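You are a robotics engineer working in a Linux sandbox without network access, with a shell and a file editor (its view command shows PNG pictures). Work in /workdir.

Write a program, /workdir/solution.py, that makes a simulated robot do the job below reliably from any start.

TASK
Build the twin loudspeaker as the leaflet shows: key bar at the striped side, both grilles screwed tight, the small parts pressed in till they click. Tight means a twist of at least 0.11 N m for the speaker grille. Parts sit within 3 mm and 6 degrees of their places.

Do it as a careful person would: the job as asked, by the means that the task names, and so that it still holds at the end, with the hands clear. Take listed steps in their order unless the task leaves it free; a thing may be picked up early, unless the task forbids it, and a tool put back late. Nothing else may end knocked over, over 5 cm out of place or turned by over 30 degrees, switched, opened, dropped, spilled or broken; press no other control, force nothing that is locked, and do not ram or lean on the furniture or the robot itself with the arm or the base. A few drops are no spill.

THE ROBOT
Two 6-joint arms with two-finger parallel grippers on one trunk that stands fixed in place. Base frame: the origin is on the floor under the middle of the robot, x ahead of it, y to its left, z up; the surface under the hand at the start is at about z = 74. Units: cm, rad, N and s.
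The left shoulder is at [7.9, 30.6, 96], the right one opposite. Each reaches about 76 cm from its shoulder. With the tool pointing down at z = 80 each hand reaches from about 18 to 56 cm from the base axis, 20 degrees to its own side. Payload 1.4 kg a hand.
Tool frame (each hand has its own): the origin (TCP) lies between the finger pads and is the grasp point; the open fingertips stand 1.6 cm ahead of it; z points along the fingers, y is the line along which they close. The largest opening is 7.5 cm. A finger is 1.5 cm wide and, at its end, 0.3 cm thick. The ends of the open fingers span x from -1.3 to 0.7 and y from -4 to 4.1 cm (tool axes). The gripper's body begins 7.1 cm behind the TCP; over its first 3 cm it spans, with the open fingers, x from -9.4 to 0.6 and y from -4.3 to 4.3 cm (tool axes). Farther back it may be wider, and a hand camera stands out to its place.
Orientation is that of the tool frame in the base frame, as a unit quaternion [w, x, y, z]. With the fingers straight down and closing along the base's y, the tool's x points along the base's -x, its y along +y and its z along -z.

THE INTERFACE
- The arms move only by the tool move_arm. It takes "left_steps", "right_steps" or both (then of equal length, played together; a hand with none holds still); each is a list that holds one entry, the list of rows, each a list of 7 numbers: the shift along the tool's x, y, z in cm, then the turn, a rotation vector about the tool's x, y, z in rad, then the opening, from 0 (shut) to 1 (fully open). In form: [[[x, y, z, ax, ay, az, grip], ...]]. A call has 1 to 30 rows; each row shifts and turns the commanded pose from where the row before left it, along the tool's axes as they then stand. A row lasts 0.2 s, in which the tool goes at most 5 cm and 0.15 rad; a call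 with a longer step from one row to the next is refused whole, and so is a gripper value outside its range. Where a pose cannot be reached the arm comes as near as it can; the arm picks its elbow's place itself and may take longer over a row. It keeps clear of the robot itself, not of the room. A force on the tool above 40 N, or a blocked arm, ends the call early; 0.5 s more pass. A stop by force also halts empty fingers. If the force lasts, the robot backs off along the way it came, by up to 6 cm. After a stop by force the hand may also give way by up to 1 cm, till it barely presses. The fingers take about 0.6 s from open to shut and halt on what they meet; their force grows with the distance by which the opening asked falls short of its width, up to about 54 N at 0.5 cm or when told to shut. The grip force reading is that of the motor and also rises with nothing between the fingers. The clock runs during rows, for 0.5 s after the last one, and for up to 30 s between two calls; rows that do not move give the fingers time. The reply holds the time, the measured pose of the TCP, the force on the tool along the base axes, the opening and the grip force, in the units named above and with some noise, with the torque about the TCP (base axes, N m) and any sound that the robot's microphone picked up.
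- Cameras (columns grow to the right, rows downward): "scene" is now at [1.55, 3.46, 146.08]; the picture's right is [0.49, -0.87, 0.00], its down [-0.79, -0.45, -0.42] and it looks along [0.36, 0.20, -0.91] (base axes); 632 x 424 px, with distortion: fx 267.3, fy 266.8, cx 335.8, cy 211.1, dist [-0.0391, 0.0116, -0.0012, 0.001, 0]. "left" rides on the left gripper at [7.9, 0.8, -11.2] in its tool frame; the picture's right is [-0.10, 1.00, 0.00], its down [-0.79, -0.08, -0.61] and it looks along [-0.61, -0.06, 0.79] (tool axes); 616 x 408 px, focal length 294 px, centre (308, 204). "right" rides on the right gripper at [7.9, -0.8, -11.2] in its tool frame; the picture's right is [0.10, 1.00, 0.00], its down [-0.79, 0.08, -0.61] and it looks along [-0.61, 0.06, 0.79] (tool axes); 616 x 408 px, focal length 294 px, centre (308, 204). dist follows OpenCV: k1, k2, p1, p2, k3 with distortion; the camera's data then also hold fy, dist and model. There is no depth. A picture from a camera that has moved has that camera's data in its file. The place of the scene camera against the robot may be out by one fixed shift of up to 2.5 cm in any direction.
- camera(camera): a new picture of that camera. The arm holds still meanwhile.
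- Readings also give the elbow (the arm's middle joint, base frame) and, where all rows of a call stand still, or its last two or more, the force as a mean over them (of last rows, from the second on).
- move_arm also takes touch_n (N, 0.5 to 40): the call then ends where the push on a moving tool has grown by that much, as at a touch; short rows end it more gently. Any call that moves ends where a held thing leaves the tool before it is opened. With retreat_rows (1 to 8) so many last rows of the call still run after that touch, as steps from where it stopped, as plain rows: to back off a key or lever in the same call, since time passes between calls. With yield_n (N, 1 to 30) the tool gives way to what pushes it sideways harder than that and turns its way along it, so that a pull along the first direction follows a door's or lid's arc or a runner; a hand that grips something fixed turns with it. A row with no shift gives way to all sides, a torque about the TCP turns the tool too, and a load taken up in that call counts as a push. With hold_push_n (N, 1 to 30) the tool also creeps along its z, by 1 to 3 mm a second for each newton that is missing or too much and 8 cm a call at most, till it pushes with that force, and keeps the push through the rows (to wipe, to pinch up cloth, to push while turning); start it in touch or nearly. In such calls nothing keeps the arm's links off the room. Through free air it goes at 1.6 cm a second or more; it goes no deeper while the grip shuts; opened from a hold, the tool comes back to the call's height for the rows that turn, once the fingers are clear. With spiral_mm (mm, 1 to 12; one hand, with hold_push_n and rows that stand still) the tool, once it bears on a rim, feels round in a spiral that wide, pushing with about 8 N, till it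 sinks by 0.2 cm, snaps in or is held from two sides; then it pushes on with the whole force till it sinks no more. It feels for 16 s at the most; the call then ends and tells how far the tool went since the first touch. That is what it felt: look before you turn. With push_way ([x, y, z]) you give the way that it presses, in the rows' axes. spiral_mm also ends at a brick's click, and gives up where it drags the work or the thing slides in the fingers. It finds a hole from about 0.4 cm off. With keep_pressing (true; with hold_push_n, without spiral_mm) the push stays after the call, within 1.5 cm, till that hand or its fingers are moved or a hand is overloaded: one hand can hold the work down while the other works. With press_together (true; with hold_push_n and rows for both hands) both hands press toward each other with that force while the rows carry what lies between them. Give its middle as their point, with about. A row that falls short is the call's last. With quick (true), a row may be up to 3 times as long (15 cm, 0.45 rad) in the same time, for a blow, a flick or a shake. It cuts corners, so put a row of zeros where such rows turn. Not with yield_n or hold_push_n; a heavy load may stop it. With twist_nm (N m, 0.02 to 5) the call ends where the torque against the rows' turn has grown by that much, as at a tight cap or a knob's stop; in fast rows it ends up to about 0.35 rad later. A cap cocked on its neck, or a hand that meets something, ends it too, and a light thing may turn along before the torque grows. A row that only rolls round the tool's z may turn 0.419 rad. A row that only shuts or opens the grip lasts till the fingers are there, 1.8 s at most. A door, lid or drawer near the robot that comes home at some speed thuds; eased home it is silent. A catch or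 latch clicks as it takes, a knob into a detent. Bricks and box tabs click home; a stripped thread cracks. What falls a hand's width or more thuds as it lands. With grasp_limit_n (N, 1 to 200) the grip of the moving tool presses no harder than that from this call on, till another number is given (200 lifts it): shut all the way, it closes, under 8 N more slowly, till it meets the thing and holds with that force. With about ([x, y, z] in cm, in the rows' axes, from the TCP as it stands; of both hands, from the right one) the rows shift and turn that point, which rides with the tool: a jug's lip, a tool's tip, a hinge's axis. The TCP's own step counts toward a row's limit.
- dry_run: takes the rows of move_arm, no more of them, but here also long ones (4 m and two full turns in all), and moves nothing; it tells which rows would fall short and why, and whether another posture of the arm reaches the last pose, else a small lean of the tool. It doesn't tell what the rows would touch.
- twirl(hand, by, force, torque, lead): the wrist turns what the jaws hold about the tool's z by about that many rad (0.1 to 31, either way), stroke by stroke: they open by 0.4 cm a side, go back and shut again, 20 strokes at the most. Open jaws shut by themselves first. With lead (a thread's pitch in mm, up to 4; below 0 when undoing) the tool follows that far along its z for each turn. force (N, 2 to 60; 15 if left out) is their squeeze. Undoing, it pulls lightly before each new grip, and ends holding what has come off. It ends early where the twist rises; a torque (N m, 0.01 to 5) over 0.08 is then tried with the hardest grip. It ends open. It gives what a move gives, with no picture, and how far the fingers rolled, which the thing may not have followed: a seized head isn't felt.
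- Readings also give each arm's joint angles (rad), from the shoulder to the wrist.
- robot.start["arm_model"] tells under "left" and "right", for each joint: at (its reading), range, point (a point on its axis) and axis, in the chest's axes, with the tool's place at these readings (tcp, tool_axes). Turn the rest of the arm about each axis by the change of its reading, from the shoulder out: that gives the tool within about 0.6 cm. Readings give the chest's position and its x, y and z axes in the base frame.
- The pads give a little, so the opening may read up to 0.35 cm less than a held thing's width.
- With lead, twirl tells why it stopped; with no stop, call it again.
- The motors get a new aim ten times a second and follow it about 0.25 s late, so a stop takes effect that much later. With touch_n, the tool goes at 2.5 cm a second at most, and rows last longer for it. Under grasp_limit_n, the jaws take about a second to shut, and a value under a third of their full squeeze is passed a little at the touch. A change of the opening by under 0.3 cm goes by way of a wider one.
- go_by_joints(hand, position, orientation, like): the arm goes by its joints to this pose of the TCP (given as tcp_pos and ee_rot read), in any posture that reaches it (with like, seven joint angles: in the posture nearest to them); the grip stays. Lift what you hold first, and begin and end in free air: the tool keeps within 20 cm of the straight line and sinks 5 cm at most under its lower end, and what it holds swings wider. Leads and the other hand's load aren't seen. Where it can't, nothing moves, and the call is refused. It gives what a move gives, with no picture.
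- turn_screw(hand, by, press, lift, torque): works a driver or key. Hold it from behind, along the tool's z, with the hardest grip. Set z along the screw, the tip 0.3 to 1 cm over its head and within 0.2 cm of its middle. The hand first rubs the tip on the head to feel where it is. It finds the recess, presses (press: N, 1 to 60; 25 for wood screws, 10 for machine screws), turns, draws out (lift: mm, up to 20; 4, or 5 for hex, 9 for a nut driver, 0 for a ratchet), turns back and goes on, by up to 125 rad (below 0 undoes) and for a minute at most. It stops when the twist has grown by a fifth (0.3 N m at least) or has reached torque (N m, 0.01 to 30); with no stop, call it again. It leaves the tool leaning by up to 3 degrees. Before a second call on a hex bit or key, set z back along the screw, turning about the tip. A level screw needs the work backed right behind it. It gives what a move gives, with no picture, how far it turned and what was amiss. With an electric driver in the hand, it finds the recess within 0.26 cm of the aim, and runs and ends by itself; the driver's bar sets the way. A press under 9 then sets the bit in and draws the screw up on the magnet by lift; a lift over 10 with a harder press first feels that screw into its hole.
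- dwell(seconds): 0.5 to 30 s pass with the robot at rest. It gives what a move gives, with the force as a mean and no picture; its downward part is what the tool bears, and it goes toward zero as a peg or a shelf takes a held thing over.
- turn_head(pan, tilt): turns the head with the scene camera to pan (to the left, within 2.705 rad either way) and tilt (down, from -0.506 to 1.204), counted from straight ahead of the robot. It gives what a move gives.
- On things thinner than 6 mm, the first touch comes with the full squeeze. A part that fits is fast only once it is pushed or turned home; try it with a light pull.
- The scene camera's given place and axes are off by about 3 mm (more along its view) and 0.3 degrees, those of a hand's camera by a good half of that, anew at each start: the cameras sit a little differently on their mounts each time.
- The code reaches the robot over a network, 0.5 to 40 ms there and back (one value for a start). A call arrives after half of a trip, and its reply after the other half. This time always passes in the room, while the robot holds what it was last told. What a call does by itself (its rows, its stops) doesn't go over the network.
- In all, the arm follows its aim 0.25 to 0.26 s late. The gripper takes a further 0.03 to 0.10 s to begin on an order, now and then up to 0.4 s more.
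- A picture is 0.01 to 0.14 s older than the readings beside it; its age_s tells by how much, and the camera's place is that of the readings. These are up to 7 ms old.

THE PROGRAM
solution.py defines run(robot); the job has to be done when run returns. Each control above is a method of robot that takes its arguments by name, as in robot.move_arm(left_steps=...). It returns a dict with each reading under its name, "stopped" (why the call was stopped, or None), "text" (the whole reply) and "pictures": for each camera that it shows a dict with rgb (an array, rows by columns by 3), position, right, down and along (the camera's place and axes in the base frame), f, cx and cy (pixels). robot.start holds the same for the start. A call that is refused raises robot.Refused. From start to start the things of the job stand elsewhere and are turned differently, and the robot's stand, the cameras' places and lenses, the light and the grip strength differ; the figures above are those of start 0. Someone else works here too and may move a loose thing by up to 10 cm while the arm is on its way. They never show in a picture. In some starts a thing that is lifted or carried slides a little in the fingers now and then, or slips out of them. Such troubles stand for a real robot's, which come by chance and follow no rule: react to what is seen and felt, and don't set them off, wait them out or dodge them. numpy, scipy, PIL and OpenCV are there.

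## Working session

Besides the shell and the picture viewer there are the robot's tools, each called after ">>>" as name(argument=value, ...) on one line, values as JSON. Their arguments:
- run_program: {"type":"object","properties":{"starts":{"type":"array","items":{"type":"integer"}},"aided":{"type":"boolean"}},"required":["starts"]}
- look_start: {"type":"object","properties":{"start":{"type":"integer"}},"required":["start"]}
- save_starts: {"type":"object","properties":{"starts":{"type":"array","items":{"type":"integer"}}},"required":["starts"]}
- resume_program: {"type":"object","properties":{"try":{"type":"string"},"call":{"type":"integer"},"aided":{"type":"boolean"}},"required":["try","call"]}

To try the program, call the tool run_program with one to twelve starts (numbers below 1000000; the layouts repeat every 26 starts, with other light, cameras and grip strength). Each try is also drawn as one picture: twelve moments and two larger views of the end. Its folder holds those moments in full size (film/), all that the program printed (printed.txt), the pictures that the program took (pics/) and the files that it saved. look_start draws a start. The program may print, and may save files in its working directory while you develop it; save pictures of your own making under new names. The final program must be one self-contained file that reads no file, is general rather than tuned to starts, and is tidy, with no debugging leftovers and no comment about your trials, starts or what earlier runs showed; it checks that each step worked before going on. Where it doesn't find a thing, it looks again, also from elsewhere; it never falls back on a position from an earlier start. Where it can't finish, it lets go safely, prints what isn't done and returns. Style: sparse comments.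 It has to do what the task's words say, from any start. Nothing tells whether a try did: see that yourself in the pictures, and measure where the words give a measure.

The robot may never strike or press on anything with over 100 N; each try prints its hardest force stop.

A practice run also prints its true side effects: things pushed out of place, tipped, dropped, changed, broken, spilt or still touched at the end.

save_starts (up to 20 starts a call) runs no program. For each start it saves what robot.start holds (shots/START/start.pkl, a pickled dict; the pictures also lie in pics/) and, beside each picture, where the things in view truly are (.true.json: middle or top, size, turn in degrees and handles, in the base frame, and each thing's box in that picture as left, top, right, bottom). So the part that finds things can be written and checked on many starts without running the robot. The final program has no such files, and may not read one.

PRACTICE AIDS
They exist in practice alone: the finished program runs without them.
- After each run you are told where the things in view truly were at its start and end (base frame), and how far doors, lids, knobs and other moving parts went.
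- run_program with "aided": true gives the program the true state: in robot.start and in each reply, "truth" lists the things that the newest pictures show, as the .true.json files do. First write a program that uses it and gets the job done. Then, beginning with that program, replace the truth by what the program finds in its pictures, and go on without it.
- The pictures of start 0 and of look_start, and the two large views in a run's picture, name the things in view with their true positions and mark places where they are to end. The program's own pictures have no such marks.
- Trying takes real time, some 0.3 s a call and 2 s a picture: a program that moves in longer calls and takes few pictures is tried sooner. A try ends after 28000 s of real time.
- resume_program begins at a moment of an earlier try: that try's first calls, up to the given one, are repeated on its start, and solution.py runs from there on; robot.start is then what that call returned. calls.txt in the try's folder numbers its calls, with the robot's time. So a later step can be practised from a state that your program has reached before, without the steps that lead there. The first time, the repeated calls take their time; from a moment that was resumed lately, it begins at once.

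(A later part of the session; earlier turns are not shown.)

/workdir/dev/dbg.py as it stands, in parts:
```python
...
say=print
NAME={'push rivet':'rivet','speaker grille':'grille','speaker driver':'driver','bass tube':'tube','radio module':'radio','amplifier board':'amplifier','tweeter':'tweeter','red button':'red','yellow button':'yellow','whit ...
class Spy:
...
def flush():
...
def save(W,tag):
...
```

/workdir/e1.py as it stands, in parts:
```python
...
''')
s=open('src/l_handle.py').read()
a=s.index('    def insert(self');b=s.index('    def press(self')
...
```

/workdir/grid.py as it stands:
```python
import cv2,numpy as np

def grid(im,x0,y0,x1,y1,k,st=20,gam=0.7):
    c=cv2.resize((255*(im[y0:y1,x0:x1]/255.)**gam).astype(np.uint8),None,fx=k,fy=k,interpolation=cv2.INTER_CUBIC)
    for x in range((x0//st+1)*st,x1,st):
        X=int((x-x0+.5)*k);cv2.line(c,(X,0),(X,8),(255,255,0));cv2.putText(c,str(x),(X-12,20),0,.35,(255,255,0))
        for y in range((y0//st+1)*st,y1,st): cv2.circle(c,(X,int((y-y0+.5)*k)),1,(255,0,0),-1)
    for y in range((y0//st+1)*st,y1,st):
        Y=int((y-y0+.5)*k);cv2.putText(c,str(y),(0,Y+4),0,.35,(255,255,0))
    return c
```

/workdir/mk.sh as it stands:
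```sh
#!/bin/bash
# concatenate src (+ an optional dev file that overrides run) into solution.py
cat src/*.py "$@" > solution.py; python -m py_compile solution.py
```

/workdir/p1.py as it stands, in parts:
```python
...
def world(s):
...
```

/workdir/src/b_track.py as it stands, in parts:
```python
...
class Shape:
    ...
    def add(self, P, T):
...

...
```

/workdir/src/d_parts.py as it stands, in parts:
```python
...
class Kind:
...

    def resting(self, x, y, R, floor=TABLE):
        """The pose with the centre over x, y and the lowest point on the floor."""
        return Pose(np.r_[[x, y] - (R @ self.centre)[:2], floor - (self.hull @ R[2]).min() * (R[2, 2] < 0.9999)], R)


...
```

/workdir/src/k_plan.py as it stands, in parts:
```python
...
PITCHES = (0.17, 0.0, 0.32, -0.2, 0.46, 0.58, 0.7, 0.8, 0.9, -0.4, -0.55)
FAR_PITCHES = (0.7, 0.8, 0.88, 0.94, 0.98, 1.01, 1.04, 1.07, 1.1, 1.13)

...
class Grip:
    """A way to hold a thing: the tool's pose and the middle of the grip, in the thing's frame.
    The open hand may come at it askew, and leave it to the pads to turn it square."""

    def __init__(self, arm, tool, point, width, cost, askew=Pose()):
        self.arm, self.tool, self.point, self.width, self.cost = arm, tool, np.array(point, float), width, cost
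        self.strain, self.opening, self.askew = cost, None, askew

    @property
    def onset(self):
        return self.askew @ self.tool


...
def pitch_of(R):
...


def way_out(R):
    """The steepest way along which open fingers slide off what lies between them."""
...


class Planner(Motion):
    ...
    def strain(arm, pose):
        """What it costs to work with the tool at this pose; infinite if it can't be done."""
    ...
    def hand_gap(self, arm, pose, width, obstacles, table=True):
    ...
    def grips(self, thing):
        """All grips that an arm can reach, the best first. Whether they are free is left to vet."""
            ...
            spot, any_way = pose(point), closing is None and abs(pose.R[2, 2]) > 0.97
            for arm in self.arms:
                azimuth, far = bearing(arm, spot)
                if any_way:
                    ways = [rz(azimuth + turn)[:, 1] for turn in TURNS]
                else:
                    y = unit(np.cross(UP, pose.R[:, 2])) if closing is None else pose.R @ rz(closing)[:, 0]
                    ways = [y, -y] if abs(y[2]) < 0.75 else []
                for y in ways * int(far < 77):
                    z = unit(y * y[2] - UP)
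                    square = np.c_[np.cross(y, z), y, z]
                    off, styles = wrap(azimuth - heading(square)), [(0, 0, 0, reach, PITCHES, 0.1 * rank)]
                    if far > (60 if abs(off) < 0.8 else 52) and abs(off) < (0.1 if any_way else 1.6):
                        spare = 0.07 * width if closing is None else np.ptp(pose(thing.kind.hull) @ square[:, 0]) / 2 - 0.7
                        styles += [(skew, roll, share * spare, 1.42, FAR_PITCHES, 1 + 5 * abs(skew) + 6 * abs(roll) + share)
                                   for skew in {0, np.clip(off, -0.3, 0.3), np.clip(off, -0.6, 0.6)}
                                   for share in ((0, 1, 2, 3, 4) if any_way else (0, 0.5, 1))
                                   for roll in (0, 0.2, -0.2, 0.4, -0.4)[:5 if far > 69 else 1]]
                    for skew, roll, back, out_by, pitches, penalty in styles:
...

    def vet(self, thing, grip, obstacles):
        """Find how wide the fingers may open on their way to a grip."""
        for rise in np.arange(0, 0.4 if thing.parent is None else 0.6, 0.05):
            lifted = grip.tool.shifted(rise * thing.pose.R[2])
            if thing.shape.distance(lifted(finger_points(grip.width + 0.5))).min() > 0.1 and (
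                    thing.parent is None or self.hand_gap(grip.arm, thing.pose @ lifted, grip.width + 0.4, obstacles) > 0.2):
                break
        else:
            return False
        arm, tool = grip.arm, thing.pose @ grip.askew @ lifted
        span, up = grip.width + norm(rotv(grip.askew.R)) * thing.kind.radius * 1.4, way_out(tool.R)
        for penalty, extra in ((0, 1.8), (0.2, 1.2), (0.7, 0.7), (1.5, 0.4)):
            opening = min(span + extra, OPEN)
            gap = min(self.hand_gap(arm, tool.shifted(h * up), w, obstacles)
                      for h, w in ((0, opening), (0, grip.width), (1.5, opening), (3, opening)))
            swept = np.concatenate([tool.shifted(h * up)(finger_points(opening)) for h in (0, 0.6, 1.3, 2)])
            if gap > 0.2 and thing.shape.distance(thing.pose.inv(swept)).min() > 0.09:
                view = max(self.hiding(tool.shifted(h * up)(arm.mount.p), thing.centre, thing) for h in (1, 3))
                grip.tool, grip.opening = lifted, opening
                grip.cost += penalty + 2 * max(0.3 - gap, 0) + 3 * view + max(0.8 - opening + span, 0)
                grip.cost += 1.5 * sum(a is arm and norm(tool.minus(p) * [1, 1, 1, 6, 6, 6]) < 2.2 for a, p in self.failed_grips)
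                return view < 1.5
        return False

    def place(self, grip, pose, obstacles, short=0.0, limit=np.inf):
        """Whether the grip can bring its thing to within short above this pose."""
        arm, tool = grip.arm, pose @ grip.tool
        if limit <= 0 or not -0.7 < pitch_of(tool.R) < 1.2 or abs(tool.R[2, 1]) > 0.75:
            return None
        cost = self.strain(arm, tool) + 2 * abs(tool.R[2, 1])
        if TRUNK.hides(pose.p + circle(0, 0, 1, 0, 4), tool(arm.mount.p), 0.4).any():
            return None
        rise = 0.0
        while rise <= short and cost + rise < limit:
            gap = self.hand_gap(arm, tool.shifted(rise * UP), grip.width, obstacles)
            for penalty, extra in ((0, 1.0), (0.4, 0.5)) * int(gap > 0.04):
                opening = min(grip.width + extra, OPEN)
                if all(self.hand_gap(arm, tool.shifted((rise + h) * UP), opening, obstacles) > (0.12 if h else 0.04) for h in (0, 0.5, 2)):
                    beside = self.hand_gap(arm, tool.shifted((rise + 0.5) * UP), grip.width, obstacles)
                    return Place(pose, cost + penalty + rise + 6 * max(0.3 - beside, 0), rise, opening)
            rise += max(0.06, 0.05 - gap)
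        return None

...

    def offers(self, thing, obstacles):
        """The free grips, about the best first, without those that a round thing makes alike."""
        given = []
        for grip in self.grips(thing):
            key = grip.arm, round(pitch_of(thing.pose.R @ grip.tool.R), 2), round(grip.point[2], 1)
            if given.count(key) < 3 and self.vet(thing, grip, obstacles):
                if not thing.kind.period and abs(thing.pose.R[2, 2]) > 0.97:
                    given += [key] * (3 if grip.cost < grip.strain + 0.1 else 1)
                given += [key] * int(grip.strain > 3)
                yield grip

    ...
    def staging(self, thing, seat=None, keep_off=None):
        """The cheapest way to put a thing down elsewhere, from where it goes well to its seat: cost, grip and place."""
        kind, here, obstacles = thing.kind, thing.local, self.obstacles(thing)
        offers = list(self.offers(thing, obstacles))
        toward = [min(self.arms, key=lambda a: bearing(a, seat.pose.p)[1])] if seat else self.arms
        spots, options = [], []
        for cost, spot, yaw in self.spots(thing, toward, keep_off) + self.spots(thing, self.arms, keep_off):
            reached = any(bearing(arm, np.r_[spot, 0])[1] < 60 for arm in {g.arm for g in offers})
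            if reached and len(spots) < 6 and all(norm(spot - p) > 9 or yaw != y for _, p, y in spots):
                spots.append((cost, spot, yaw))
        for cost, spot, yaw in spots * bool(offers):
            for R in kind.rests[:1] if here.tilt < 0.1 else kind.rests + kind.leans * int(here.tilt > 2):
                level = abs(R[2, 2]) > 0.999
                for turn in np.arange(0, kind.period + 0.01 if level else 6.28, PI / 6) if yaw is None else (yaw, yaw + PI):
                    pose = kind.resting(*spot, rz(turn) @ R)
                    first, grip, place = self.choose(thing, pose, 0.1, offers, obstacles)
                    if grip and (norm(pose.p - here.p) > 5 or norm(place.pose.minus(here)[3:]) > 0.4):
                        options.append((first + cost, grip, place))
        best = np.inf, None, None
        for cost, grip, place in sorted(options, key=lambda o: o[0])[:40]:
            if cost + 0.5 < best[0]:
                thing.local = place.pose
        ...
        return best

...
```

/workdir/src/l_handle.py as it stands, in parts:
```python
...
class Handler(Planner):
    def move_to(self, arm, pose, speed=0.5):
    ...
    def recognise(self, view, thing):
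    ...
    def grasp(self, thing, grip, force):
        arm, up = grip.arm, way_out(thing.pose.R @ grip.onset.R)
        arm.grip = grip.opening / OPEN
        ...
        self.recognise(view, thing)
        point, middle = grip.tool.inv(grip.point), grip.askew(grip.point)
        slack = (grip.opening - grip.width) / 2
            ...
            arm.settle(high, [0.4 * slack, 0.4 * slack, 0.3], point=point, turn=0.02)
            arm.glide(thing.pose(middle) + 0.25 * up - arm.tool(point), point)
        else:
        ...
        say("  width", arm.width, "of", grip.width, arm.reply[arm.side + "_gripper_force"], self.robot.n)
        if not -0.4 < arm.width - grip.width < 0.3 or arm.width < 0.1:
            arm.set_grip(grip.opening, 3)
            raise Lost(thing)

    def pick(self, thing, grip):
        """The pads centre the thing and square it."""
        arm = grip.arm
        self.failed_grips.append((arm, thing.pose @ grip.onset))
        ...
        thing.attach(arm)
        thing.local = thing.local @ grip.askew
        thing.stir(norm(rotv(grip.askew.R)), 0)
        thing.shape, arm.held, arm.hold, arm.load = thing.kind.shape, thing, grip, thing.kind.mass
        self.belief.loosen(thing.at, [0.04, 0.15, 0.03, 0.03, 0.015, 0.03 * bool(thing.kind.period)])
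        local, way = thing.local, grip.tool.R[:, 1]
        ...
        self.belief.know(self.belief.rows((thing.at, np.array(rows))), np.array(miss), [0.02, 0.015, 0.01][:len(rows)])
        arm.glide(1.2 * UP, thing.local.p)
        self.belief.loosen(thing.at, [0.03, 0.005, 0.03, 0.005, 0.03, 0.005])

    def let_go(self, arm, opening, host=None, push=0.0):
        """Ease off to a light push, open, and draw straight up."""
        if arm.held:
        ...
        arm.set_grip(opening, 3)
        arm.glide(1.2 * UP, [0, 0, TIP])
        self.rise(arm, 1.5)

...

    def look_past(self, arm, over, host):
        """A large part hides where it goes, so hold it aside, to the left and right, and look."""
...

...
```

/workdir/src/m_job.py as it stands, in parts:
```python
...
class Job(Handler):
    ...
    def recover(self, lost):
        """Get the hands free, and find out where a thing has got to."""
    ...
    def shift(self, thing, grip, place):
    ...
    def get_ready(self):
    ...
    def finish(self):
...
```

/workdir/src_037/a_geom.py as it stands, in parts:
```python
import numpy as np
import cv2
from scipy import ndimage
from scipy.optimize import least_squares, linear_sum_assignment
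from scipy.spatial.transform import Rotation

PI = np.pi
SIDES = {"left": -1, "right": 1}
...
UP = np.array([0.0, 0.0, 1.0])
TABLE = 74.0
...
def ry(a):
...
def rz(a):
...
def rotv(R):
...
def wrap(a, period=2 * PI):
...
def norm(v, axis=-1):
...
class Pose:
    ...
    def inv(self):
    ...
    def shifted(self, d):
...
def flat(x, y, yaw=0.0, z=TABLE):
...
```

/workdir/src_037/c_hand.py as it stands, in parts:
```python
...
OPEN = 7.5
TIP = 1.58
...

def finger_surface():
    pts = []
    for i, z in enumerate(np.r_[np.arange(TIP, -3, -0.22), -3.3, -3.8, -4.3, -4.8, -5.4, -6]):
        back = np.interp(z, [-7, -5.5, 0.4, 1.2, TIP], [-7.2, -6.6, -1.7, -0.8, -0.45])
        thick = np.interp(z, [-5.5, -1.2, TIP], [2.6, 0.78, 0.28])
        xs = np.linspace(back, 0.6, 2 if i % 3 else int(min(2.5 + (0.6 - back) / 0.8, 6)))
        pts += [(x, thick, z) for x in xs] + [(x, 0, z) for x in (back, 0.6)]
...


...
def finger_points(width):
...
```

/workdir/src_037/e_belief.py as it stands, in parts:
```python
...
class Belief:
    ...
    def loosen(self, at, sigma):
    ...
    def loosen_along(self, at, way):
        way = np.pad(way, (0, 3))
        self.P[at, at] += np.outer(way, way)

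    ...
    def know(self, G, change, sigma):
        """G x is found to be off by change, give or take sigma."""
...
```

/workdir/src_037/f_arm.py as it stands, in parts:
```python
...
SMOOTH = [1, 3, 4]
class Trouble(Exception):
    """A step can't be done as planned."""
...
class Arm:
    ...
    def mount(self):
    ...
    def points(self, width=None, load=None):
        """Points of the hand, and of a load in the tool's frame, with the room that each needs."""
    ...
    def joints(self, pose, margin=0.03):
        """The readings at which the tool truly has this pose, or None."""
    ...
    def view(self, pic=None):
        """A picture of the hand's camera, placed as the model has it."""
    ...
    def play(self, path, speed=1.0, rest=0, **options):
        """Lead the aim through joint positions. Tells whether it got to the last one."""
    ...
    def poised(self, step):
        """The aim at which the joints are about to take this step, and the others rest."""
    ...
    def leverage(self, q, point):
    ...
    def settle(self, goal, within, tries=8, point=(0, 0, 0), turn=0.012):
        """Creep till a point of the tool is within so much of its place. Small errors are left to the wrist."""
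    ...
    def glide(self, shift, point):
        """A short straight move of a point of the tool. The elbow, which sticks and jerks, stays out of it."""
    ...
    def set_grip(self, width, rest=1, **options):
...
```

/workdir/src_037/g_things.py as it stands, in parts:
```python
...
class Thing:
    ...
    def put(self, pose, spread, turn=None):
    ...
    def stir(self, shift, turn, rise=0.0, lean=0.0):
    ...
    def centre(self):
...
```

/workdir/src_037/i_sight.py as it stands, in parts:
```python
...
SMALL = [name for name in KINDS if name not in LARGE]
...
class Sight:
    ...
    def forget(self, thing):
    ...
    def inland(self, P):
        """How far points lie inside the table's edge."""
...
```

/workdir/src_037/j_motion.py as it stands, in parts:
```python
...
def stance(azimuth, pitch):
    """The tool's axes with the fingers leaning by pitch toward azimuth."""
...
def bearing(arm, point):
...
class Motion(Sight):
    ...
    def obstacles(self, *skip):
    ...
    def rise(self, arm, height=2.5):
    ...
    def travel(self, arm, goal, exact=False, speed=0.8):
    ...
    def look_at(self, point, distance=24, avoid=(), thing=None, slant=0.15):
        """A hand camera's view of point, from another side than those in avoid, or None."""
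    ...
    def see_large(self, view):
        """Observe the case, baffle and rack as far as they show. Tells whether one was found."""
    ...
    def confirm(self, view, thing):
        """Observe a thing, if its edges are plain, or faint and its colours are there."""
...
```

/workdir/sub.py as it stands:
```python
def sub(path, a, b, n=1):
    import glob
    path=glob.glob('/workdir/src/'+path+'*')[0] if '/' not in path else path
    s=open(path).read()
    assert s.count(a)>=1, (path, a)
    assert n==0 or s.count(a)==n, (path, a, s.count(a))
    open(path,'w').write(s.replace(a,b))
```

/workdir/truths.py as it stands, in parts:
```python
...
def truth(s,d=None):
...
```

```bash
cd /workdir && cp -r src src_041 && cat > e9.py <<'EOF'
from sub import sub
import re
sub('a_','import numpy as np\n','from itertools import combinations, islice, product\n\nimport numpy as np\n')
sub('a_','from scipy.optimize import least_squares, linear_sum_assignment\n','')
sub('c_','''def finger_surface():
    pts = []
    for i, z in enumerate(np.r_[np.arange(TIP, -3, -0.22), -3.3, -3.8, -4.3, -4.8, -5.4, -6]):
        back = np.interp(z, [-7, -5.5, 0.4, 1.2, TIP], [-7.2, -6.6, -1.7, -0.8, -0.45])
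        thick = np.interp(z, [-5.5, -1.2, TIP], [2.6, 0.78, 0.28])
''','''def finger_back(z):
    return np.interp(z, [-7, -5.5, 0.4, 1.2, TIP], [-7.2, -6.6, -1.7, -0.8, -0.45])


def pinch(P):
    """Where closing fingers first meet points given in the tool's frame, or None."""
    P = P[(P[:, 2] < TIP - 0.08) & (P[:, 0] < 0.55) & (P[:, 0] > finger_back(P[:, 2])) & (np.abs(P[:, 1]) < OPEN / 2)]
    return np.array([P[y > y.max() - 0.04].mean(0) for y in (P[:, 1], -P[:, 1])]) if len(P) else None


def finger_surface():
    pts = []
    for i, z in enumerate(np.r_[np.arange(TIP, -3, -0.22), -3.3, -3.8, -4.3, -4.8, -5.4, -6]):
        back, thick = finger_back(z), np.interp(z, [-5.5, -1.2, TIP], [2.6, 0.78, 0.28])
''')
sub('d_','''    def resting(self''','''    def filling(self):
        """Points on and in the part, close enough together to tell where fingers would meet it."""
        P = np.concatenate([np.linspace(a, b, int(norm(b - a) / 0.1) + 2) for V, _ in self.shape.lumps for a, b in combinations(V, 2)])
        return P[np.unique(np.rint(P / 0.09), axis=0, return_index=True)[1]]

    def resting(self''')
sub('k_','FAR_PITCHES = (0.7, 0.8, 0.88, 0.94, 0.98, 1.01, 1.04, 1.07, 1.1, 1.13)','FAR_PITCHES = (0.55, 0.7, 0.82, 0.9, *np.arange(0.95, 1.19, 0.025))')
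sub('k_','''    The open hand may come at it askew, and leave it to the pads to turn it square."""

    def __init__(self, arm, tool, point, width, cost, askew=Pose()):
        self.arm, self.tool, self.point, self.width, self.cost = arm, tool, np.array(point, float), width, cost
        self.strain, self.opening, self.askew = cost, None, askew

    @property
    def onset(self):
        return self.askew @ self.tool
''','''    In a rough one the thing may turn, so that only serves to bring it nearer."""

    def __init__(self, arm, tool, point, width, cost, rough=False):
        self.arm, self.tool, self.point, self.width, self.cost = arm, tool, np.array(point, float), width, cost
        self.strain, self.opening, self.rough = cost, None, rough
''')
s=open('src/k_plan.py').read()
a=s.index('                    square = np.c_[np.cross(y, z), y, z]');b=s.index('    def vet(self')
s=s[:a]+'''                    for pitch in PITCHES:
                        R = np.c_[np.cross(y, z), y, z] @ ry(-pitch)
                        tool = Pose(spot - R @ [0.05 + 0.25 * np.sin(pitch), 0, reach], R)
                        tool.p[2] += max(TABLE + 0.14 - tool(finger_points(width))[:, 2].min(), 0)
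                        cost = self.strain(arm, tool) + 0.1 * rank + thing.kind.mass * 1.5 * norm((spot - thing.centre)[:2])
                        if cost < np.inf:
                            out.append(Grip(arm, pose.inv @ tool, point, width, cost))
        return sorted(out, key=lambda g: g.cost)

    def rough_grips(self, thing):
        """Grips at full stretch: the hand leans till its camera nearly meets the table, and rolls to lean further."""
        kind, pose, out = thing.kind, thing.pose, []
        P, spot, tip = pose(kind.filling()), pose(kind.grips[0][0]), np.array([0.05, 0, TIP])
        for arm in self.arms:
            azimuth, far = bearing(arm, spot)
            square = wrap(pose.yaw - azimuth, PI / 2)
            turns = square * np.array([0, 0.35, 0.7, 1, -0.4]) if kind.period or abs(pose.R[2, 2]) < 0.97 else [0]
            pts, room = arm.points(kind.grips[0][2] + 1.2)
            for turn, roll, pitch in product(turns, (0, 0.3, 0.55, 0.75)[:(far < 78) + 3 * (68 < far < 78)], FAR_PITCHES):
                R, ahead = stance(azimuth + turn, pitch) @ rz(-SIDES[arm.side] * roll), rz(azimuth + turn)[:, 0]
                lowest = TABLE + 0.03 - ((pts - tip) @ R[2] - np.maximum(room, 0.11)).min()
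                for z in {max(lowest, z) for z in (TABLE, spot[2] - 0.5, spot[2]) if lowest < P[:, 2].max()}:
                    tools = [Pose(np.r_[spot[:2], z] + depth * ahead - R @ tip, R) for depth in np.arange(1.2, -kind.radius, -0.2)]
                    first = next((i for i, tool in enumerate(tools) if arm.joints(tool, 0.04) is not None), len(tools))
                    for tool in tools[first:max(first + 1, 4):3]:
                        grip = self.rough_grip(thing, arm, tool, P, ahead)
                        if grip:
                            grip.strain = grip.cost = grip.cost + 2 * roll
                            out.append(grip)
        return sorted(out, key=lambda g: g.cost)

    def rough_grip(self, thing, arm, tool, P, ahead):
        """A grip is the safer, the less its width changes when the hand is a little off."""
        ends, across = pinch(tool.inv(P)), np.cross(UP, ahead)
        if ends is None:
            return None
        tool = tool.shifted(ends[:, 1].mean() * across / (across @ tool.R[:, 1]))
        Q, errors = tool.inv(P), np.array([-0.45 * ahead, 0.3 * ahead, 0.2 * UP, -0.2 * UP])
        ends, *others = [pinch(Q - off * [1, 0, 1]) for off in [np.zeros(3), *errors @ tool.R]]
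        if any(e is None for e in [ends] + others) or not 0.3 < ends[0, 1] - ends[1, 1] < OPEN - 0.6:
            return None
        width, middle = ends[0, 1] - ends[1, 1], tool(ends.mean(0))
        risk = (np.abs(np.array(others) - ends)[..., 1].sum(1) / norm(errors)).sum() + max(norm((ends[0] - ends[1])[::2]) / width - 0.2, 0)
        cost = self.strain(arm, tool) + 0.7 + 4 * risk + thing.kind.mass * 1.5 * norm((middle - thing.centre)[:2])
        return Grip(arm, thing.pose.inv @ tool, thing.pose.inv(middle), width, cost, True) if cost < np.inf else None

'''+s[b:]
open('src/k_plan.py','w').write(s)
sub('k_','''        arm, tool = grip.arm, thing.pose @ grip.askew @ lifted
        span, up = grip.width + norm(rotv(grip.askew.R)) * thing.kind.radius * 1.4, way_out(tool.R)
''','''        arm, tool = grip.arm, thing.pose @ lifted
        up = way_out(tool.R)
''')
sub('k_','min(span + extra, OPEN)','min(grip.width + extra, OPEN)')
sub('k_','max(0.8 - opening + span, 0)','max(0.8 - opening + grip.width, 0)')
sub('k_','for y in ways * int(far < 77):','for y in ways * int(far < 73):')
sub('k_','''    def offers(self, thing, obstacles):''','''    def offers(self, thing, obstacles, rough=False):''')
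sub('k_','for grip in self.grips(thing):\n            key','for grip in self.rough_grips(thing) if rough else self.grips(thing):\n            key')
sub('k_','''        offers = list(self.offers(thing, obstacles))
''','''        offers = list(self.offers(thing, obstacles))
        if thing.parent is None and all(grip.cost > 2.5 for grip in offers):
            offers = sorted([*offers, *islice(self.offers(thing, obstacles, True), 10)], key=lambda g: g.strain)
''')
sub('l_','grip.onset','grip.tool',0)
sub('l_','point, middle = grip.tool.inv(grip.point), grip.askew(grip.point)','point, middle = grip.tool.inv(grip.point), grip.point')
sub('l_','''        if not -0.4 < arm.width - grip.width < 0.3 or arm.width < 0.1:
''','''        less, more = (0.65 * grip.width, 0.8) if grip.rough else (0.4, 0.3)
        if not -less < arm.width - grip.width < more or arm.width < 0.1:
''')
sub('l_','''        thing.local = thing.local @ grip.askew
        thing.stir(norm(rotv(grip.askew.R)), 0)
''','')
s=open('src/l_handle.py').read()
a=s.index('        self.belief.loosen(thing.at, [0.04, 0.15');b=s.index('        arm.glide(1.2 * UP, thing.local.p)')
s=s[:a]+'''        if grip.rough:
            self.belief.loosen(thing.at, [0.2, 0.1, 0.2, 0.02, 0.02, 0.02])
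            self.belief.loosen_along(thing.at, np.r_[0, 0, 0, 0.25 * arm.tool.R[2] * bool(thing.kind.period)])
            grip.width = min(arm.width, *(g[2] for g in thing.kind.grips))
        else:
            self.square_up(thing, grip)
'''+s[b:]
s=s.replace('''    def pick(self, thing, grip):
        """The pads centre the thing and square it."""
''','''    def square_up(self, thing, grip):
        """The pads centre the thing and square it."""
        self.belief.loosen(thing.at, [0.04, 0.15, 0.03, 0.03, 0.015, 0.03 * bool(thing.kind.period)])
        local, way = thing.local, grip.tool.R[:, 1]
        rows = [np.r_[0, 1, 0, np.cross(local.R @ grip.point, [0, 1, 0])]]
        miss = [-local(grip.point)[1]]
        for axis in [UP] + [np.cross(UP, way)] * bool(thing.kind.period):
            rows.append(np.r_[0, 0, 0, np.cross(local.R @ axis, [0, 1, 0])])
            miss.append(-(local.R @ axis)[1])
        self.belief.know(self.belief.rows((thing.at, np.array(rows))), np.array(miss), [0.02, 0.015, 0.01][:len(rows)])

    def pick(self, thing, grip):
''')
open('src/l_handle.py','w').write(s)
sub('e_','way = np.pad(way, (0, 3))','way = np.pad(way, (0, 6 - len(way)))')
sub('l_','arm.glide(1.2 * UP, [0, 0, TIP])','arm.glide(1.2 * way_out(arm.tool.R), [0, 0, TIP])')
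sub('l_','and draw straight up.','and draw up.')
sub('l_','''        point, middle = grip.tool.inv(grip.point), grip.point
        slack = (grip.opening - grip.width) / 2
''','''        point, slack = grip.tool.inv(grip.point), (grip.opening - grip.width) / 2
''')
sub('l_','thing.pose(middle)','thing.pose(grip.point)',0)
EOF
python e9.py && grep -n 'least_squares\|linear_sum' src/* ; cat > r2.py <<'EOF'
from p1 import *
np.set_printoptions(precision=2,suppress=True)
def show(W,t):
    T=time.time();G=list(islice(W.offers(t,W.obstacles(t),True),3));R=list(islice(W.offers(t,W.obstacles(t)),1))
    print(t,'far %.1f'%min(bearing(a,t.centre)[1] for a in W.arms),'%.1fs'%(time.time()-T),'regular',[round(g.cost,1) for g in R])
    for g in G:
        tool=t.pose@g.tool;tip=tool([.05,0,TIP]);az=bearing(g.arm,t.centre)[0]
        print('    %s cost %.1f pitch %.0f slope %.0f turn %.0f width %.2f open %.1f tip depth %.2f z %.2f'%(g.arm.side,g.cost,np.degrees(np.arccos(-tool.R[2,2])),np.degrees(np.arcsin(tool.R[2,1])),np.degrees(wrap(np.arctan2(tool.R[1,2],tool.R[0,2])-az)),g.width,g.opening,(tip-t.centre)@rz(az)[:,0],tip[2]-74))
for s in map(int,sys.argv[1:]):
    W=world(s) if s>=12 else None
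    if s<12:
        W=world(12)
        for t in list(W.things): W.forget(t)
        for t in truth(s): W.add(NAME.get(t['name']) or {'volume knob':'knob'}.get(t['name'],'rack'),flat(*t['centre'][:2],np.radians(t['yaw'])),.1)
    for t in W.things:
        if t.name in SMALL and min(bearing(a,t.centre)[1] for a in W.arms)>66.5: show(W,t)
EOF
python r2.py 4 9 12 13 18 22 25 3 10
```

```text
battery at 70.8, 52.0 far 68.4 0.3s regular []
    left cost 3.9 pitch 56 slope 0 turn -43 width 3.39 open 5.2 tip depth -1.91 z 1.00
    left cost 4.0 pitch 56 slope 0 turn -43 width 3.39 open 5.2 tip depth -1.91 z 0.88
    left cost 4.1 pitch 57 slope 0 turn -43 width 3.39 open 5.2 tip depth -1.47 z 1.31
radio at 73.7, -4.4 far 72.4 0.3s regular []
    right cost 3.6 pitch 57 slope 0 turn 7 width 2.24 open 4.0 tip depth -0.20 z 1.31
    right cost 3.9 pitch 57 slope 0 turn 5 width 2.24 open 4.0 tip depth -0.20 z 1.31
    right cost 4.6 pitch 57 slope -14 turn -3 width 2.51 open 4.3 tip depth 0.01 z 1.08
driver at 77.1, -8.5 far 74.3 0.3s regular []
    right cost 6.8 pitch 64 slope -28 turn 0 width 4.13 open 5.9 tip depth 0.20 z 2.17
    right cost 8.7 pitch 62 slope 0 turn 0 width 4.17 open 6.0 tip depth -0.60 z 2.61
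    right cost 9.5 pitch 63 slope -28 turn 0 width 4.07 open 5.9 tip depth -0.20 z 2.10
radio at 77.7, -34.1 far 71.8 0.2s regular []
    right cost 9.1 pitch 57 slope 0 turn 0 width 2.75 open 4.5 tip depth 0.60 z 1.31
    right cost 14.2 pitch 57 slope 0 turn -14 width 2.54 open 4.3 tip depth 0.02 z 1.31
    right cost 15.8 pitch 57 slope 0 turn 16 width 2.04 open 3.8 tip depth -0.12 z 1.31
driver at 78.1, -35.3 far 72.3 0.6s regular []
    right cost 3.5 pitch 59 slope 0 turn 0 width 4.37 open 6.2 tip depth 0.40 z 2.10
    right cost 3.6 pitch 62 slope 0 turn 0 width 4.37 open 6.2 tip depth 0.60 z 2.61
    right cost 3.6 pitch 60 slope 0 turn 0 width 4.37 open 6.2 tip depth 0.80 z 2.18
pad at 77.5, 40.6 far 72.3 0.3s regular []
    left cost 14.4 pitch 56 slope 0 turn 0 width 4.07 open 5.9 tip depth -0.40 z 1.50
    left cost 16.3 pitch 57 slope 0 turn 0 width 4.43 open 6.2 tip depth 0.00 z 1.60
    left cost 17.9 pitch 54 slope 0 turn 0 width 3.65 open 5.4 tip depth -0.80 z 1.60
pad at 74.7, 38.0 far 69.2 0.4s regular []
    left cost 2.5 pitch 56 slope 0 turn 0 width 5.47 open 7.3 tip depth 0.60 z 1.50
    left cost 2.6 pitch 57 slope 0 turn 0 width 5.47 open 7.3 tip depth 0.60 z 1.50
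    left cost 2.7 pitch 57 slope 0 turn 0 width 5.47 open 7.3 tip depth 0.60 z 1.31
rivet at 71.7, -1.9 far 71.5 0.4s regular []
    right cost 3.4 pitch 59 slope 0 turn 0 width 1.32 open 3.1 tip depth 0.60 z 1.75
    right cost 3.3 pitch 56 slope 0 turn 0 width 1.32 open 3.1 tip depth 0.40 z 1.15
    right cost 3.5 pitch 57 slope 0 turn 0 width 1.32 open 3.1 tip depth 0.80 z 1.31
pad at 65.6, 73.1 far 73.6 0.4s regular []
    left cost 3.4 pitch 54 slope 0 turn 8 width 2.37 open 4.2 tip depth -2.18 z 1.50
    left cost 3.4 pitch 54 slope 0 turn 8 width 2.37 open 4.2 tip depth -2.18 z 1.00
    left cost 3.5 pitch 56 slope 0 turn 8 width 2.37 open 4.2 tip depth -1.78 z 1.50
grille at 72.8, -24.8 far 67.0 0.2s regular [np.float64(1.6)]
    right cost 2.5 pitch 52 slope 0 turn 0 width 5.78 open 7.5 tip depth 1.20 z 0.65
    right cost 2.7 pitch 54 slope 0 turn 0 width 5.78 open 7.5 tip depth 1.20 z 0.59
    right cost 2.7 pitch 52 slope 0 turn 0 width 5.78 open 7.5 tip depth 0.60 z 0.57
radio at 72.5, -21.6 far 67.0 0.1s regular [np.float64(1.7)]
    right cost 2.4 pitch 52 slope 0 turn 15 width 1.84 open 3.6 tip depth 0.58 z 0.57
    right cost 2.4 pitch 52 slope 0 turn 15 width 1.84 open 3.6 tip depth 0.58 z 0.65
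    right cost 2.5 pitch 54 slope 0 turn 15 width 1.84 open 3.6 tip depth 0.58 z 0.59
```

```bash
cd /workdir && cat > e10.py <<'EOF'
from sub import sub
sub('k_','(0, 0.3, 0.55, 0.75)[:(far < 78) + 3 * (68 < far < 78)]','(0, 0.3, -0.3, 0.55, 0.75)[:(far < 77) + 4 * (68 < far < 77)]')
sub('k_','grip.strain = grip.cost = grip.cost + 2 * roll','grip.strain = grip.cost = grip.cost + 2 * abs(roll) + 0.6 * max(0.6 - (tool(tip) - spot) @ ahead, 0)')
sub('l_','''    def look_past(self''','''    def rake(self, thing):
        """Draw a part that is too far off for a safe grip nearer. On its side the hand reaches furthest."""
        def tool():
            top = np.r_[thing.centre[:2], thing.pose(thing.kind.hull)[:, 2].max()]
            return Pose(top + depth * ahead - R @ tip, R)

        arm, obstacles = min(self.arms, key=lambda a: bearing(a, thing.centre)[1]), self.obstacles(thing)
        azimuth = bearing(arm, thing.centre)[0]
        ahead = rz(azimuth)[:, 0]
        for depth, pitch, side in product(np.arange(0.5 * thing.kind.radius, -thing.kind.radius, -0.25), np.arange(0.8, 1.3, 0.03), (1, -1)):
            R, tip = stance(azimuth, pitch) @ rz(side * PI / 2), np.array([0.05, -0.28 * side, TIP])
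            if arm.joints(tool(), 0.06) is not None and self.hand_gap(arm, tool(), 0, obstacles) > 0.3:
                break
        else:
            raise Trouble("the %s is out of reach" % thing.name)
        room = [h for h in range(7) if self.hand_gap(arm, tool().shifted(-h * ahead), 0, obstacles, False) < 0.3] + [7]
        say("rake", thing, "depth %.1f pitch %.0f" % (depth, np.degrees(pitch)), side, room[0])
        arm.grip = 0.0
        self.travel(arm, tool().shifted(3 * UP), True)
        self.confirm(arm.view(), thing)
        self.move_to(arm, tool().shifted(0.8 * UP))
        arm.settle(tool().shifted(0.5 * UP), [0.15, 0.15, 0.2], point=tip, turn=0.03)
        arm.glide(tool()(tip) - arm.tool(tip) - 0.6 * UP, tip)
        say("  on top", arm.tool(tip) - tool()(tip), arm.force, self.robot.n)
        self.move_to(arm, tool().shifted(-(room[0] - 1) * ahead - 1.2 * UP), 0.15)
        say("  drawn", arm.tool(tip) - tool()(tip), arm.force, self.robot.n)
        arm.grip = 1.0
        self.rise(arm, 4)
        thing.put(thing.pose.shifted(-(room[0] - 1) * ahead), 1.0)

    def look_past(self''')
sub('l_','''        arm.grip = 1.0
        self.rise(arm, 4)
        thing.put(''','''        self.rise(arm, 4)
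        arm.set_grip(OPEN)
        thing.put(''')
EOF
python e10.py && python - <<'EOF'
from lib import *
for side in (1,-1):
    R=stance(0,1.0)@rz(side*PI/2);print(side,R@[0,-0.28*side,0])
EOF
python r2.py 4 9 12 18 25
cat > dev/t5.py <<'EOF'
def tell(W,tag,names):
    v=W.head.view();T=[t for t in W.robot.truth if NAME.get(t['name']) in names]
    print('TRUTH',tag,[(t['name'][:8],t['centre'],t['yaw'],t.get('tilt',0)) for t in T])
def camtest(W):
    arm=W.arms[1];obs=W.obstacles()
    for x,y in sorted(product(np.arange(44,70,2.),np.arange(-70,0,2.)),key=lambda p:abs(norm(np.array(p)-[6,-30])-56)):
        az=bearing(arm,np.array([x,y,0]))[0];R=stance(az,1.22);cam=np.array([x,y,76.])-12*rz(az)[:,0]
        tool=Pose(cam-R@arm.mount.p,R)
        if arm.joints(tool,.06) is not None and W.hand_gap(arm,tool.shifted(-2*UP),3,obs,False)>1.4 and W.inland(cam)>3: break
    arm.grip=.4;W.travel(arm,tool.shifted(3*UP),True);W.see_large(arm.view());W.move_to(arm,tool.shifted(.6*UP));arm.settle(tool.shifted(.6*UP),.15)
    q=arm.q.copy();J=arm.leverage(q,arm.mount.p);step=np.zeros(6);step[SMOOTH]=np.linalg.solve(J[:3,SMOOTH],-.25*UP);a=arm.poised(step)
    for i in range(1,12):
        arm.play([a+i*step],rest=1);print('cam',i,'%.2f'%(arm.tool(arm.mount.p)[2]-74),'pitch %.1f'%np.degrees(pitch_of(arm.tool.R)),'tip %.2f'%(arm.tool([0,0,TIP])[2]-74),arm.force)
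    W.rise(arm,5)
def run(robot):
    robot=Spy(robot);W=Job(robot)
    try:
        W.get_ready();print(W.things);save(W,'inspected')
        if MODE=='grip': camtest(W)
        for t in sorted(W.things,key=lambda t:-min(bearing(a,t.centre)[1] for a in W.arms)):
            far=min(bearing(a,t.centre)[1] for a in W.arms)
            if t.name in SMALL and far>68:
                print('FAR',t,far,robot.n)
                try:
                    if MODE=='grip':
                        c,g,p=W.staging(t);print('cost',c,g and (g.cost,g.rough,g.width));W.shift(t,g,p)
                    else: W.rake(t);W.recognise(W.look_at(t.centre,22,thing=t),t)
                    print('now',t,np.degrees(t.pose.tilt))
                except (Lost,Trouble): traceback.print_exc(-2);W.recover(t)
                W.look_at(t.centre,30);print('TRUTH',[(u['name'][:8],u['centre'],u['yaw'],u.get('tilt',0)) for u in robot.truth if NAME.get(u['name'])==t.name])
        W.finish();save(W,'end')
    except Exception: traceback.print_exc();save(W,'failed')
    flush()
EOF
echo "MODE='grip'" > dev/mode.py; ./mk.sh dev/dbg.py dev/mode.py dev/t5.py
```

```text
1 [-0.15 -0.   -0.24]
-1 [-0.15  0.   -0.24]
battery at 70.8, 52.0 far 68.4 0.4s regular []
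    left cost 4.9 pitch 54 slope 14 turn -30 width 3.50 open 5.3 tip depth 0.46 z 1.22
    left cost 5.3 pitch 59 slope 0 turn -43 width 3.39 open 5.2 tip depth -1.03 z 1.75
    left cost 5.2 pitch 52 slope 13 turn -30 width 3.50 open 5.3 tip depth 0.76 z 1.18
radio at 73.7, -4.4 far 72.4 0.4s regular []
    right cost 4.1 pitch 57 slope 0 turn 7 width 2.24 open 4.0 tip depth -0.20 z 1.31
    right cost 4.4 pitch 57 slope 0 turn 5 width 2.24 open 4.0 tip depth -0.20 z 1.31
    right cost 5.0 pitch 57 slope -14 turn -3 width 2.51 open 4.3 tip depth 0.01 z 1.08
driver at 77.1, -8.5 far 74.3 0.4s regular []
    right cost 7.0 pitch 64 slope -28 turn 0 width 4.13 open 5.9 tip depth 0.20 z 2.17
    right cost 9.4 pitch 62 slope 0 turn 0 width 4.17 open 6.0 tip depth -0.60 z 2.61
    right cost 10.0 pitch 63 slope -28 turn 0 width 4.07 open 5.9 tip depth -0.20 z 2.10
radio at 77.7, -34.1 far 71.8 0.2s regular []
    right cost 9.1 pitch 57 slope 0 turn 0 width 2.75 open 4.5 tip depth 0.60 z 1.31
    right cost 10.6 pitch 56 slope 14 turn -14 width 2.66 open 4.5 tip depth -0.01 z 1.06
    right cost 14.6 pitch 57 slope 0 turn -14 width 2.54 open 4.3 tip depth 0.02 z 1.31
pad at 77.5, 40.6 far 72.3 0.3s regular []
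    left cost 12.8 pitch 54 slope -14 turn 0 width 3.37 open 5.2 tip depth -0.60 z 1.50
    left cost 15.0 pitch 56 slope 0 turn 0 width 4.07 open 5.9 tip depth -0.40 z 1.50
    left cost 16.7 pitch 57 slope 0 turn 0 width 4.43 open 6.2 tip depth 0.00 z 1.60
pad at 65.6, 73.1 far 73.6 0.4s regular []
    left cost 4.6 pitch 59 slope 0 turn 8 width 2.37 open 4.2 tip depth -0.99 z 1.75
    left cost 4.7 pitch 57 slope 0 turn 8 width 2.37 open 4.2 tip depth -1.39 z 1.50
    left cost 4.8 pitch 57 slope 0 turn 8 width 2.37 open 4.2 tip depth -1.39 z 1.31
```

```bash
cd /workdir && ls && cat mk.sh && wc -l src/* && cat dev/mode.py && cat dev/t5.py
```

```text
__pycache__
a_.py
aims.py
an.sh
b1.txt
b2.txt
bench.py
cal.py
cal1.py
cal2.py
cal20.pkl
cal25.pkl
cal3.py
cal4.py
col.py
col2.py
crops.py
data.py
depth.py
dev
e1.py
e10.py
e2.py
e3.py
e4.py
e5.py
e6.py
e7.py
e8.py
e9.py
f1.py
f2.py
f3.py
fit_case.py
fit_finger.py
fit_knob.py
fit_parts.py
fit_pins.py
fit_pins2.py
fit_pins3.py
gap.py
grid.py
idt.py
idw.py
ins.sh
k1.py
k2.py
k3.py
kc.py
kn.py
lagchk.py
lg.sh
lib.py
lv.py
mk.sh
mont.py
off.py
ov.py
p1.py
p2.py
p3.py
padcal.pkl
padcal.py
padcal2.py
pics
pin.py
q1.py
q10.py
q11.py
q12.py
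q13.py
q14.py
q15.py
q16.py
q17.py
q2.py
q3.py
q4.py
q5.py
q6.py
q7.py
q8.py
q9.py
r1.py
r2.py
runs
seen.py
shots
side.py
solution.py
src
src_036
src_037
src_041
start0
sub.py
sv.py
t1.py
truths.py
v
zo.py
zz.py
#!/bin/bash
# concatenate src (+ an optional dev file that overrides run) into solution.py
cat src/*.py "$@" > solution.py; python -m py_compile solution.py
   152 src/a_geom.py
   334 src/b_track.py
    69 src/c_hand.py
   207 src/d_parts.py
    78 src/e_belief.py
   285 src/f_arm.py
   109 src/g_things.py
   219 src/h_find.py
   162 src/i_sight.py
   322 src/j_motion.py
   312 src/k_plan.py
   503 src/l_handle.py
   285 src/m_job.py
  3037 total
MODE='grip'
def tell(W,tag,names):
    v=W.head.view();T=[t for t in W.robot.truth if NAME.get(t['name']) in names]
    print('TRUTH',tag,[(t['name'][:8],t['centre'],t['yaw'],t.get('tilt',0)) for t in T])
def camtest(W):
    arm=W.arms[1];obs=W.obstacles()
    for x,y in sorted(product(np.arange(44,70,2.),np.arange(-70,0,2.)),key=lambda p:abs(norm(np.array(p)-[6,-30])-56)):
        az=bearing(arm,np.array([x,y,0]))[0];R=stance(az,1.22);cam=np.array([x,y,76.])-12*rz(az)[:,0]
        tool=Pose(cam-R@arm.mount.p,R)
        if arm.joints(tool,.06) is not None and W.hand_gap(arm,tool.shifted(-2*UP),3,obs,False)>1.4 and W.inland(cam)>3: break
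    arm.grip=.4;W.travel(arm,tool.shifted(3*UP),True);W.see_large(arm.view());W.move_to(arm,tool.shifted(.6*UP));arm.settle(tool.shifted(.6*UP),.15)
    q=arm.q.copy();J=arm.leverage(q,arm.mount.p);step=np.zeros(6);step[SMOOTH]=np.linalg.solve(J[:3,SMOOTH],-.25*UP);a=arm.poised(step)
    for i in range(1,12):
        arm.play([a+i*step],rest=1);print('cam',i,'%.2f'%(arm.tool(arm.mount.p)[2]-74),'pitch %.1f'%np.degrees(pitch_of(arm.tool.R)),'tip %.2f'%(arm.tool([0,0,TIP])[2]-74),arm.force)
    W.rise(arm,5)
def run(robot):
    robot=Spy(robot);W=Job(robot)
    try:
        W.get_ready();print(W.things);save(W,'inspected')
        if MODE=='grip': camtest(W)
        for t in sorted(W.things,key=lambda t:-min(bearing(a,t.centre)[1] for a in W.arms)):
            far=min(bearing(a,t.centre)[1] for a in W.arms)
            if t.name in SMALL and far>68:
                print('FAR',t,far,robot.n)
                try:
                    if MODE=='grip':
                        c,g,p=W.staging(t);print('cost',c,g and (g.cost,g.rough,g.width));W.shift(t,g,p)
                    else: W.rake(t);W.recognise(W.look_at(t.centre,22,thing=t),t)
                    print('now',t,np.degrees(t.pose.tilt))
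                except (Lost,Trouble): traceback.print_exc(-2);W.recover(t)
                W.look_at(t.centre,30);print('TRUTH',[(u['name'][:8],u['centre'],u['yaw'],u.get('tilt',0)) for u in robot.truth if NAME.get(u['name'])==t.name])
        W.finish();save(W,'end')
    except Exception: traceback.print_exc();save(W,'failed')
    flush()
```

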